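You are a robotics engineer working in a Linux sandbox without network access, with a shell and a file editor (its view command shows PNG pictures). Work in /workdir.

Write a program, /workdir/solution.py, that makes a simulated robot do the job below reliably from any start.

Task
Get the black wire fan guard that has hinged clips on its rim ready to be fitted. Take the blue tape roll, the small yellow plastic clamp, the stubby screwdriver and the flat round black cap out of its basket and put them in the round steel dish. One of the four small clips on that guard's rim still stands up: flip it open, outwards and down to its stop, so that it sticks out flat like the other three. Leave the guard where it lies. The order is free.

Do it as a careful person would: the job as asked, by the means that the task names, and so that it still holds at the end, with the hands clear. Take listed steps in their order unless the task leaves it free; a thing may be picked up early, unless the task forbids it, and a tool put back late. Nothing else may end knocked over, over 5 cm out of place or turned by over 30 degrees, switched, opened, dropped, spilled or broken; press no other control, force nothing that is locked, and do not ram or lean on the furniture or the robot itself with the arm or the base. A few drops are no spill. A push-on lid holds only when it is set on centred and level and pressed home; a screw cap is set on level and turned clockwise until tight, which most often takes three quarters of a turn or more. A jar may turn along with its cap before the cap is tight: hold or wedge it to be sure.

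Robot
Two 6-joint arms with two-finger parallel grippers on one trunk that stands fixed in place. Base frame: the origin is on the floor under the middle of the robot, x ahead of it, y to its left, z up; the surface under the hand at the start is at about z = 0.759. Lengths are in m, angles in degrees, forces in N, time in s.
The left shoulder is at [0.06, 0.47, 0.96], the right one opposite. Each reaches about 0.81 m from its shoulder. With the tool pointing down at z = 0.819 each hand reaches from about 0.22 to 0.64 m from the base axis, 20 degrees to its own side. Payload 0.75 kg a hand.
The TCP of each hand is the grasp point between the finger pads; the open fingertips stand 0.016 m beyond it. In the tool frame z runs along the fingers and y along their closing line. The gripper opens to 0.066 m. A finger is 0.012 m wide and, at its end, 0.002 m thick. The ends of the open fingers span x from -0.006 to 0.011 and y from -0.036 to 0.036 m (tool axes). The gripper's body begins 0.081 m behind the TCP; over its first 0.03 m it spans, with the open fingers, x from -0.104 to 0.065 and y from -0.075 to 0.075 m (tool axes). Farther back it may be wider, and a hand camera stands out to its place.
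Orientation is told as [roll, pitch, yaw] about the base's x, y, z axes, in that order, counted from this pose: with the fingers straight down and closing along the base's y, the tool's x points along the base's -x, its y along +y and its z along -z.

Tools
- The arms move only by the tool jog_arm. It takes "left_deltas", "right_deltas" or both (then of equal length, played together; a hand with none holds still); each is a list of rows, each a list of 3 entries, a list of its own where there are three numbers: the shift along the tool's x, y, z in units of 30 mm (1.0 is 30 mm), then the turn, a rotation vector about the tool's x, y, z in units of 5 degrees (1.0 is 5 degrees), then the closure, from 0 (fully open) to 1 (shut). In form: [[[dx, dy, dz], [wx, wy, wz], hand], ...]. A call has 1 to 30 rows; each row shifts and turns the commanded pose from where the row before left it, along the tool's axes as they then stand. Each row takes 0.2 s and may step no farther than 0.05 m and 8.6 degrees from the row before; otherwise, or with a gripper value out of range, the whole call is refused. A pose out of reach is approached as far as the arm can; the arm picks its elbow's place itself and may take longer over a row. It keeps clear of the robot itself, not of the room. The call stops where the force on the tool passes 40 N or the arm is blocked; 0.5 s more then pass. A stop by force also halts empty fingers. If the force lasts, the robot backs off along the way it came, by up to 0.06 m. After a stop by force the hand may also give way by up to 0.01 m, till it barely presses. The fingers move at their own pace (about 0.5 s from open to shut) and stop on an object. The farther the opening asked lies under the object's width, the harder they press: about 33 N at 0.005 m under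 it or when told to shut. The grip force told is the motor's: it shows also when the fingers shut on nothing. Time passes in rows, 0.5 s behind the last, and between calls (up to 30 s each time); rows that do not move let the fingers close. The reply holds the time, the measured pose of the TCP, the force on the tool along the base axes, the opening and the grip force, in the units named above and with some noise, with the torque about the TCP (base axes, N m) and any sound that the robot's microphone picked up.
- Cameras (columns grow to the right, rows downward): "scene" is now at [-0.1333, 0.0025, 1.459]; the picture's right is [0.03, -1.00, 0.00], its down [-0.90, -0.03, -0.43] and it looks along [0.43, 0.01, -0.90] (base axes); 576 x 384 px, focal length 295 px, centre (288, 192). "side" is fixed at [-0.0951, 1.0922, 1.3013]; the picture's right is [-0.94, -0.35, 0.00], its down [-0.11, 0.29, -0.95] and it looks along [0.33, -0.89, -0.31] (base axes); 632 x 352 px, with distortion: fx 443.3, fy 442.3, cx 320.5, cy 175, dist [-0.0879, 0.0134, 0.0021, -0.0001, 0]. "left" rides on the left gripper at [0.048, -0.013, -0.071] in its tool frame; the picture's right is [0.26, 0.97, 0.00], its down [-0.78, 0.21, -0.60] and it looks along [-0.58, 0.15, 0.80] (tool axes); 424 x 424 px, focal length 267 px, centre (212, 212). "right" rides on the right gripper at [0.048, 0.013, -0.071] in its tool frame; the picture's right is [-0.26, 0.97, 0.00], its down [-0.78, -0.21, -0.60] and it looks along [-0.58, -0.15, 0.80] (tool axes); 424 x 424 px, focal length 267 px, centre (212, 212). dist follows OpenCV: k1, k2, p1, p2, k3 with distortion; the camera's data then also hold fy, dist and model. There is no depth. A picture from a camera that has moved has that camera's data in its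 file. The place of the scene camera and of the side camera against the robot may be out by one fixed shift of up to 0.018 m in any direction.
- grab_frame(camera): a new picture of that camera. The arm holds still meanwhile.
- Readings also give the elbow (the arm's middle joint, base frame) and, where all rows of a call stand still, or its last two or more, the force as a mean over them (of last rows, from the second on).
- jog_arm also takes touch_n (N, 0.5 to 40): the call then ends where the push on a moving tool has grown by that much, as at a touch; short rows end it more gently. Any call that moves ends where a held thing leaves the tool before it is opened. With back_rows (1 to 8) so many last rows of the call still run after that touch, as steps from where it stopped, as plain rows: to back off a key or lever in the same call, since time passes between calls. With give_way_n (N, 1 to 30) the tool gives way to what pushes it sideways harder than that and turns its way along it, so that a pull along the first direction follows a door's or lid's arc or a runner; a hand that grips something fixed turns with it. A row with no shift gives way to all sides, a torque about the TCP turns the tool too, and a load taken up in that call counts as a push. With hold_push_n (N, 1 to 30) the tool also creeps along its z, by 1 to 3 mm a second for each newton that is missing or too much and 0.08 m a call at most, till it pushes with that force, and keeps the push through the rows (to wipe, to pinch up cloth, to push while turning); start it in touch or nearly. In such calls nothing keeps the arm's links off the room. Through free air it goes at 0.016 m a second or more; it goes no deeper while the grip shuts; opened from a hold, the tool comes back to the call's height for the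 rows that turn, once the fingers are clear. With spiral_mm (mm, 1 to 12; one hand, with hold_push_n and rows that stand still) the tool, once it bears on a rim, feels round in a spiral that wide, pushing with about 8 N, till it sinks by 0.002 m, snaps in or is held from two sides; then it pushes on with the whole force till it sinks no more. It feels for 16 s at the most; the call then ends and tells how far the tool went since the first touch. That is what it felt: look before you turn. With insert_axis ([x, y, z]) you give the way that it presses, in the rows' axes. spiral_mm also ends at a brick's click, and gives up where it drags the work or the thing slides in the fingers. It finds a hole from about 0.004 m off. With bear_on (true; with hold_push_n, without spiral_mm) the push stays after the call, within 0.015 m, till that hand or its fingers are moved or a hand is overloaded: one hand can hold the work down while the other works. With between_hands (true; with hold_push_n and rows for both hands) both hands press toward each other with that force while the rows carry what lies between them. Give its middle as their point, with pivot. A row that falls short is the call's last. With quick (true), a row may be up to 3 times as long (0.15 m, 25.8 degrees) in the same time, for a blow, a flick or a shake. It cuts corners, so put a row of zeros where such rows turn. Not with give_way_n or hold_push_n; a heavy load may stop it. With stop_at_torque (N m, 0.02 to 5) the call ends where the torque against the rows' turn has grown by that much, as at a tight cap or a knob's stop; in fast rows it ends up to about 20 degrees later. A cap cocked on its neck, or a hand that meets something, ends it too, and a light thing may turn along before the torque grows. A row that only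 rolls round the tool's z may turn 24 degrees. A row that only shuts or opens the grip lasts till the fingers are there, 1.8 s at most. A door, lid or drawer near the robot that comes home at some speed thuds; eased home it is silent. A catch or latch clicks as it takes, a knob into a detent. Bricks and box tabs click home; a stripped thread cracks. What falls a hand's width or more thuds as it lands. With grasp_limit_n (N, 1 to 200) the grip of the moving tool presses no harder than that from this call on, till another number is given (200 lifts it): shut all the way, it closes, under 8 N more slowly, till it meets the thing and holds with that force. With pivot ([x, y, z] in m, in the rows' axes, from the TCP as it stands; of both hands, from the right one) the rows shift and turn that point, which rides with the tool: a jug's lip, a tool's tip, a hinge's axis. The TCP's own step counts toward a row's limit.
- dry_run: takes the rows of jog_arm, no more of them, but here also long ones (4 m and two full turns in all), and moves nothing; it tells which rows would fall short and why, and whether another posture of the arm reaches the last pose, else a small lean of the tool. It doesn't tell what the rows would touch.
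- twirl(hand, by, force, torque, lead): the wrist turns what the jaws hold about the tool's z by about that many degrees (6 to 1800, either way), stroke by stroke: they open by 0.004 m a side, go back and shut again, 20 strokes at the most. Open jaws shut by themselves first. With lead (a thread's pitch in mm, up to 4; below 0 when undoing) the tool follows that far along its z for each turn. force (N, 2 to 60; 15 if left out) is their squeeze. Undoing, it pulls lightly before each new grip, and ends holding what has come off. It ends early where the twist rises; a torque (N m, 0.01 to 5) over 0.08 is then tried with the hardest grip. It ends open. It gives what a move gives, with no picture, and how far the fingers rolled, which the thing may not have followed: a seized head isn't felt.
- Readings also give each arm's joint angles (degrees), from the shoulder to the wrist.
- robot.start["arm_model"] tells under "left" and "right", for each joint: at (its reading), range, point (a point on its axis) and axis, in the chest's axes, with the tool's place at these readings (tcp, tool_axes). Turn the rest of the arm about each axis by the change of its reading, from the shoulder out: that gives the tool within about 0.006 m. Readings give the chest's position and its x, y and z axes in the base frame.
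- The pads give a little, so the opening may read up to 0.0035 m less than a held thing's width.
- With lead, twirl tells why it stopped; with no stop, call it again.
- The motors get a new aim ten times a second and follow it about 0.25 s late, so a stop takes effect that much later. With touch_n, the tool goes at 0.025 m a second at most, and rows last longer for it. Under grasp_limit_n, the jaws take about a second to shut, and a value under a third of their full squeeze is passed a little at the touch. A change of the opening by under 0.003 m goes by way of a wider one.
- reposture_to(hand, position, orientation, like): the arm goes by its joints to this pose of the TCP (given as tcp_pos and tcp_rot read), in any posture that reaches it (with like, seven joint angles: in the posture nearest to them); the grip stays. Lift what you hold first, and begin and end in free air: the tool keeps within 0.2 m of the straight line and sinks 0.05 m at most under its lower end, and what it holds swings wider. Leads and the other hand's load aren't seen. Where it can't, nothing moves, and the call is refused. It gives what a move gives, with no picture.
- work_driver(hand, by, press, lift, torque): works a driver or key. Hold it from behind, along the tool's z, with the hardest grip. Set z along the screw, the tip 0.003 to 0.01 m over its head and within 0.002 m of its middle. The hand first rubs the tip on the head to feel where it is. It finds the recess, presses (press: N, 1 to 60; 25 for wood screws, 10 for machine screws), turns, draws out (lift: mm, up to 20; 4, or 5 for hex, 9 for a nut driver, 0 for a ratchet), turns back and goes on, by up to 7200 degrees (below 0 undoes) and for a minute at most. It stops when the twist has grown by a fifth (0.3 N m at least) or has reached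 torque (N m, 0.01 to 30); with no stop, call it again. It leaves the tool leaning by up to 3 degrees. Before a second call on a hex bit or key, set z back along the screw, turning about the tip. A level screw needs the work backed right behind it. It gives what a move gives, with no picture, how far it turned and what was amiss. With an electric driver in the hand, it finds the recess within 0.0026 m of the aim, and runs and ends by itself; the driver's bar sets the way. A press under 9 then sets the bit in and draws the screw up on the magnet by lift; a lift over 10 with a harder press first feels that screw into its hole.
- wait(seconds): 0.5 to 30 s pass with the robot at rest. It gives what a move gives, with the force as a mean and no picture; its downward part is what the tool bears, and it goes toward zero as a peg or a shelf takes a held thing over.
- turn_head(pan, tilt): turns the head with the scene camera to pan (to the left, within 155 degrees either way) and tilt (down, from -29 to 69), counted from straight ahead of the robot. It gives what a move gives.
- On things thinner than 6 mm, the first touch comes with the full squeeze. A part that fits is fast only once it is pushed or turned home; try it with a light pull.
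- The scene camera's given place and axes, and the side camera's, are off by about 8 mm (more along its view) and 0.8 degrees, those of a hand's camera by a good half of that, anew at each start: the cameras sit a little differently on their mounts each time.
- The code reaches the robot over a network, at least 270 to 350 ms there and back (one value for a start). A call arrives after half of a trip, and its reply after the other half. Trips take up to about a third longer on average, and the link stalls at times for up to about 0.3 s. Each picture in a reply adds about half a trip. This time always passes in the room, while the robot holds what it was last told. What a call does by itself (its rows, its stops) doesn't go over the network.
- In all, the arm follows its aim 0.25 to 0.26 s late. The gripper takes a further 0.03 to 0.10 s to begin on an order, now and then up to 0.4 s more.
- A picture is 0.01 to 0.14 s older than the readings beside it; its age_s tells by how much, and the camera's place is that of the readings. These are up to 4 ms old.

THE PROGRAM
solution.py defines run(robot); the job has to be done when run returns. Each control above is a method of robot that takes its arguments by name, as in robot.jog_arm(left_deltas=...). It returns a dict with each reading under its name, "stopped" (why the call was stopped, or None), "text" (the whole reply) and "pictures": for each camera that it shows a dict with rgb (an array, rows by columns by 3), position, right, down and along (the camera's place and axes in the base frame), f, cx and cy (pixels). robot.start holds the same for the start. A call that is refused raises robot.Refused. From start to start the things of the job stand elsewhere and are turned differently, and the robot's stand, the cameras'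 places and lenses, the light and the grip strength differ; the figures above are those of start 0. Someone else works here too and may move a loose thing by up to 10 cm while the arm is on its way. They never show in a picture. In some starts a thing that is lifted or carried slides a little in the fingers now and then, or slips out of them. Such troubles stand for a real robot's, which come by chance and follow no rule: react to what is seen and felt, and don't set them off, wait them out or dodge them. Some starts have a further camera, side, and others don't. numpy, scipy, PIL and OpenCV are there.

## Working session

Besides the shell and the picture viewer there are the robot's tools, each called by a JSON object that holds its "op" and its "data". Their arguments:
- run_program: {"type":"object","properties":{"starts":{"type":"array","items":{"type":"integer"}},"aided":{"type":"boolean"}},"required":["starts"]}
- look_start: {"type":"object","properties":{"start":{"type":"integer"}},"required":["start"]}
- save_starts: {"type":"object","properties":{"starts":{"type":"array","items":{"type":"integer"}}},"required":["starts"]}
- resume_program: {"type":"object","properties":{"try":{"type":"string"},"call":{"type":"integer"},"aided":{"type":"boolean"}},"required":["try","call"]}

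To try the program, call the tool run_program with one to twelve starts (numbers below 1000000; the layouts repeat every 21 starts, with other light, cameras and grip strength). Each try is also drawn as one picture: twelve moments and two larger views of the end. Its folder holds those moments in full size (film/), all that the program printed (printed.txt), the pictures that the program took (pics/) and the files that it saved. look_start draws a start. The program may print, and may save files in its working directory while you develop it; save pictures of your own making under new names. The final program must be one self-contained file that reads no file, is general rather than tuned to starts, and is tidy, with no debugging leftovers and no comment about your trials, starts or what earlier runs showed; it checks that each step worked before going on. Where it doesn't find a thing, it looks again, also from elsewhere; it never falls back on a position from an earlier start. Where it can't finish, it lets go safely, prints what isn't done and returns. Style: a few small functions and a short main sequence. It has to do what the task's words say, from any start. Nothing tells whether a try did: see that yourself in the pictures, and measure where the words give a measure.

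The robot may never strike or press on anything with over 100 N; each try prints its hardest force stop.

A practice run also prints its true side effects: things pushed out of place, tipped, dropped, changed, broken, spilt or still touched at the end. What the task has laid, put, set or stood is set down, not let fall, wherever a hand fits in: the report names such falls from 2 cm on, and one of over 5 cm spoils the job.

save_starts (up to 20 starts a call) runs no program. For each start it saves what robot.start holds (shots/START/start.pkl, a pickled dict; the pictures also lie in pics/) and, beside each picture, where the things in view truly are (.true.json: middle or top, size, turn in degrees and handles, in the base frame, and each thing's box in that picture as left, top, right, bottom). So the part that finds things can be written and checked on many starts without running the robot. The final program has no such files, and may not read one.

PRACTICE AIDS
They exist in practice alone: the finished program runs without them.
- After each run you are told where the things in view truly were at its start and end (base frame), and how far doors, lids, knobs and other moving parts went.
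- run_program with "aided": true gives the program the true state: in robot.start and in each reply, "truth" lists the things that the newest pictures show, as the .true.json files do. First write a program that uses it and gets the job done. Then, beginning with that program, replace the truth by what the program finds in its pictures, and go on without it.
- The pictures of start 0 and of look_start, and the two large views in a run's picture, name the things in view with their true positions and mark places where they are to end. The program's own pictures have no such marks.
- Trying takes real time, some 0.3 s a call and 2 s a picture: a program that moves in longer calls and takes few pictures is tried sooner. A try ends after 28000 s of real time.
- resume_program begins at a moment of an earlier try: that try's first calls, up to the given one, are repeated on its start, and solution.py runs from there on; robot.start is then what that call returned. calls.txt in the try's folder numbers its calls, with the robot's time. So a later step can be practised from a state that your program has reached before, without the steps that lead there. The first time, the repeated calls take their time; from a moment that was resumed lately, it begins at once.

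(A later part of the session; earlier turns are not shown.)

View /tmp/ends028b.png

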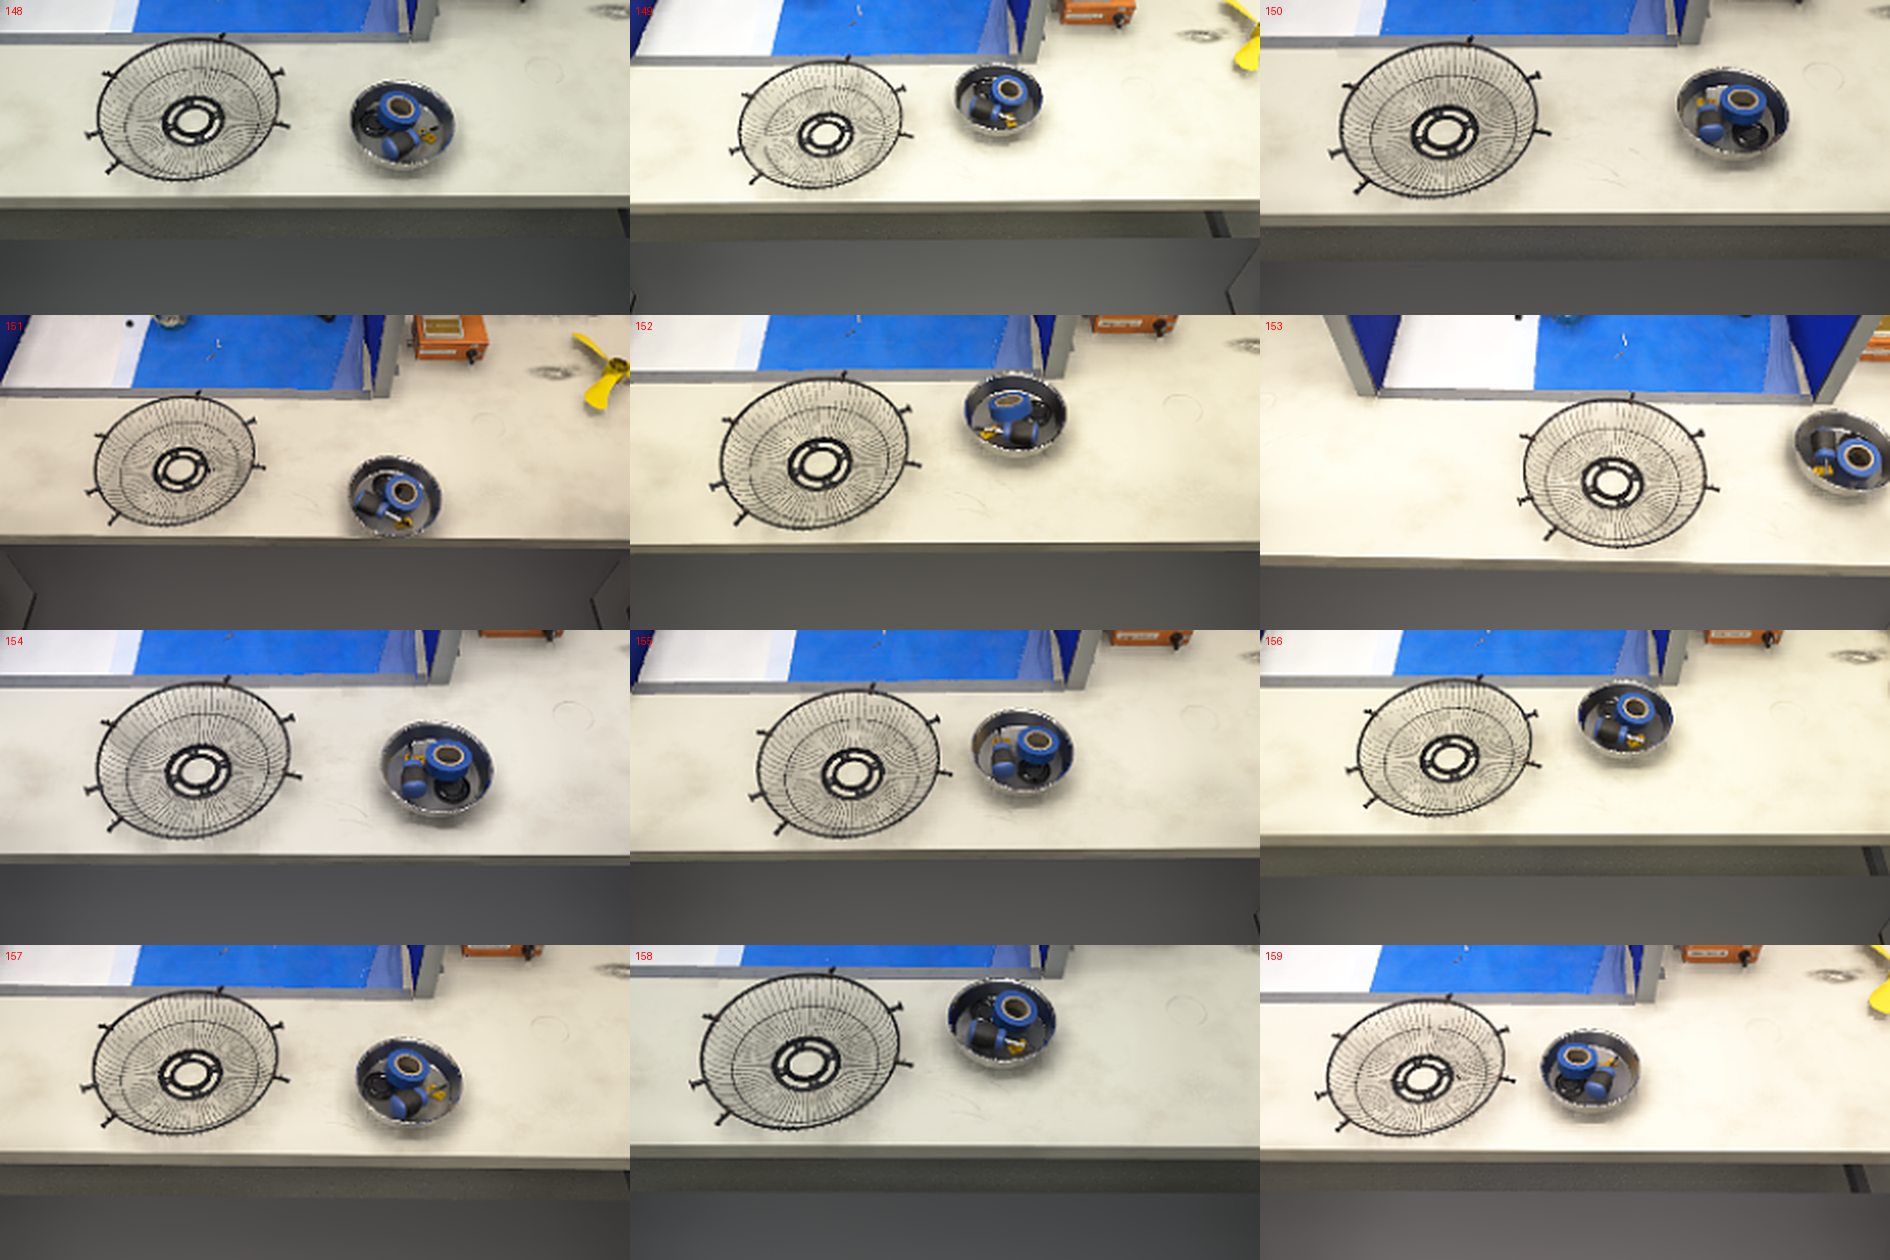

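View /tmp/ends028c.png

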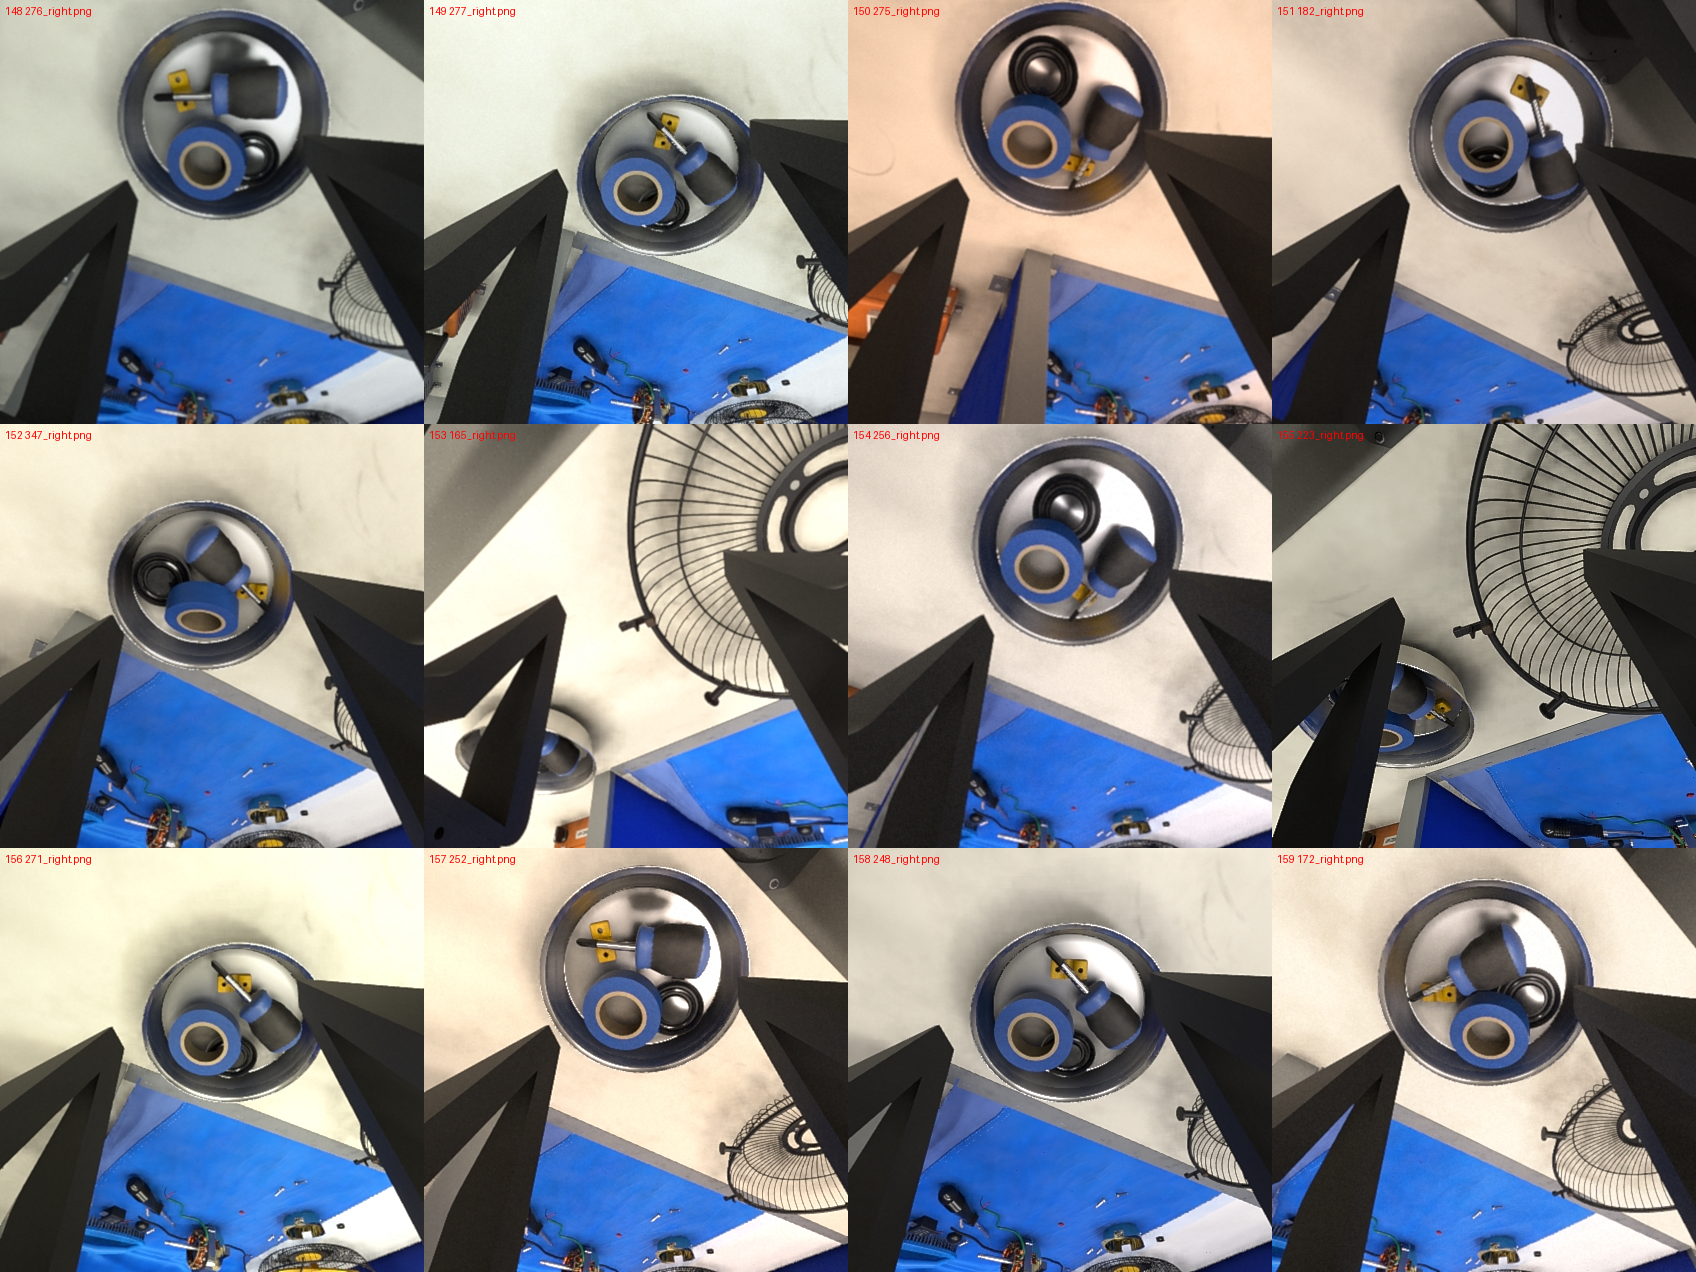

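```bash
cd /workdir && cmp solution.py runs/028_start159/solution.py && echo same; python3 -m py_compile solution.py && echo compiles; grep -nE "open\(|pickle|np\.load|imread|imwrite|\.save|truth|debug|TODO|trial|start [0-9]" solution.py; grep -nE "^(import|from) " solution.py; grep -n "print(" solution.py; tail -40 solution.py
```

```text
same
compiles
341:        trials = arm.lens + np.stack(np.meshgrid(line, line, line), -1).reshape(-1, 3)
344:            local = (outline[:, None] * [1, side, 1] - trials) @ arm.lens_axes
352:        arm.lens = trials[np.argmax(contrast)]
391:    def misses(trial):
394:            view.aim(trial)
397:        return np.r_[(trial - before) / doubt, np.sign(miss) * np.sqrt(np.log1p(miss ** 2))]
485:        trials = best + grid(1, 0.1).reshape(-1, 2) * halves
486:        best = max(trials, key=lambda trial: dark[outline(*trial)].sum())
560:        allowed, trials = (apart(places, near) < half) & bench.has_room(self, places), []
563:            trials.append((at(place, yaw), score - 0.005 * abs(wrap(yaw - near[2]))))
564:        return max(trials, key=lambda trial: trial[1])
618:        eye, trials = view.place, []
621:            trials.append((*spot_guard(view, guard, 0.02), view.place))
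622:        guard, guard_score, view.place = max(trials, key=lambda trial: trial[1])
9:from collections import namedtuple
10:from itertools import product
12:import cv2
13:import numpy as np
14:from scipy import ndimage
15:from scipy.optimize import least_squares
16:from scipy.spatial.transform import Rotation
1075:        print("Trouble:", trouble)
1087:    print("Not done: " + "; ".join(job.undone()) if job.undone() else "Done.")
            if arm.holds():
                self.carry(arm, *self.taken_from)
                self.set_down(arm, *self.taken_from)
            if arm.opening < OPEN or arm.pose()[2] < self.level - 0.01:
                self.let_go(arm)

    def move_things(self):
        bench = self.bench
        for _ in range(30):
            waiting = [thing for thing in bench.unstored() if thing.spot is not None and thing.failures < 8]
            if not waiting:
                break
            self.advance(waiting[0])
        if bench.missing() and self.searches < 3:
            raise Trouble(f"the {bench.missing()[0].name} is not to be seen")

    def undone(self):
        left = [f"the {thing.name} is not laid in the dish" for thing in self.bench.unstored()]
        return left + ["the clip is not open"] * (not self.clip_is_open)


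def attempt(robot, *steps):
    """Run steps till one goes wrong; tells whether none did."""
    try:
        for step in steps:
            step()
    except (Trouble, robot.Refused) as trouble:
        print("Trouble:", trouble)
        return False
    return True


def run(robot):
    job = Job(robot)
    for _ in range(14):
        clip_first = [job.open_clip] * (job.clip_tries < 3 and not job.clip_is_open)
        if attempt(robot, job.free_hands, job.survey, *clip_first, job.move_things, job.open_clip):
            break
    attempt(robot, job.free_hands, job.park)
    print("Not done: " + "; ".join(job.undone()) if job.undone() else "Done.")
```

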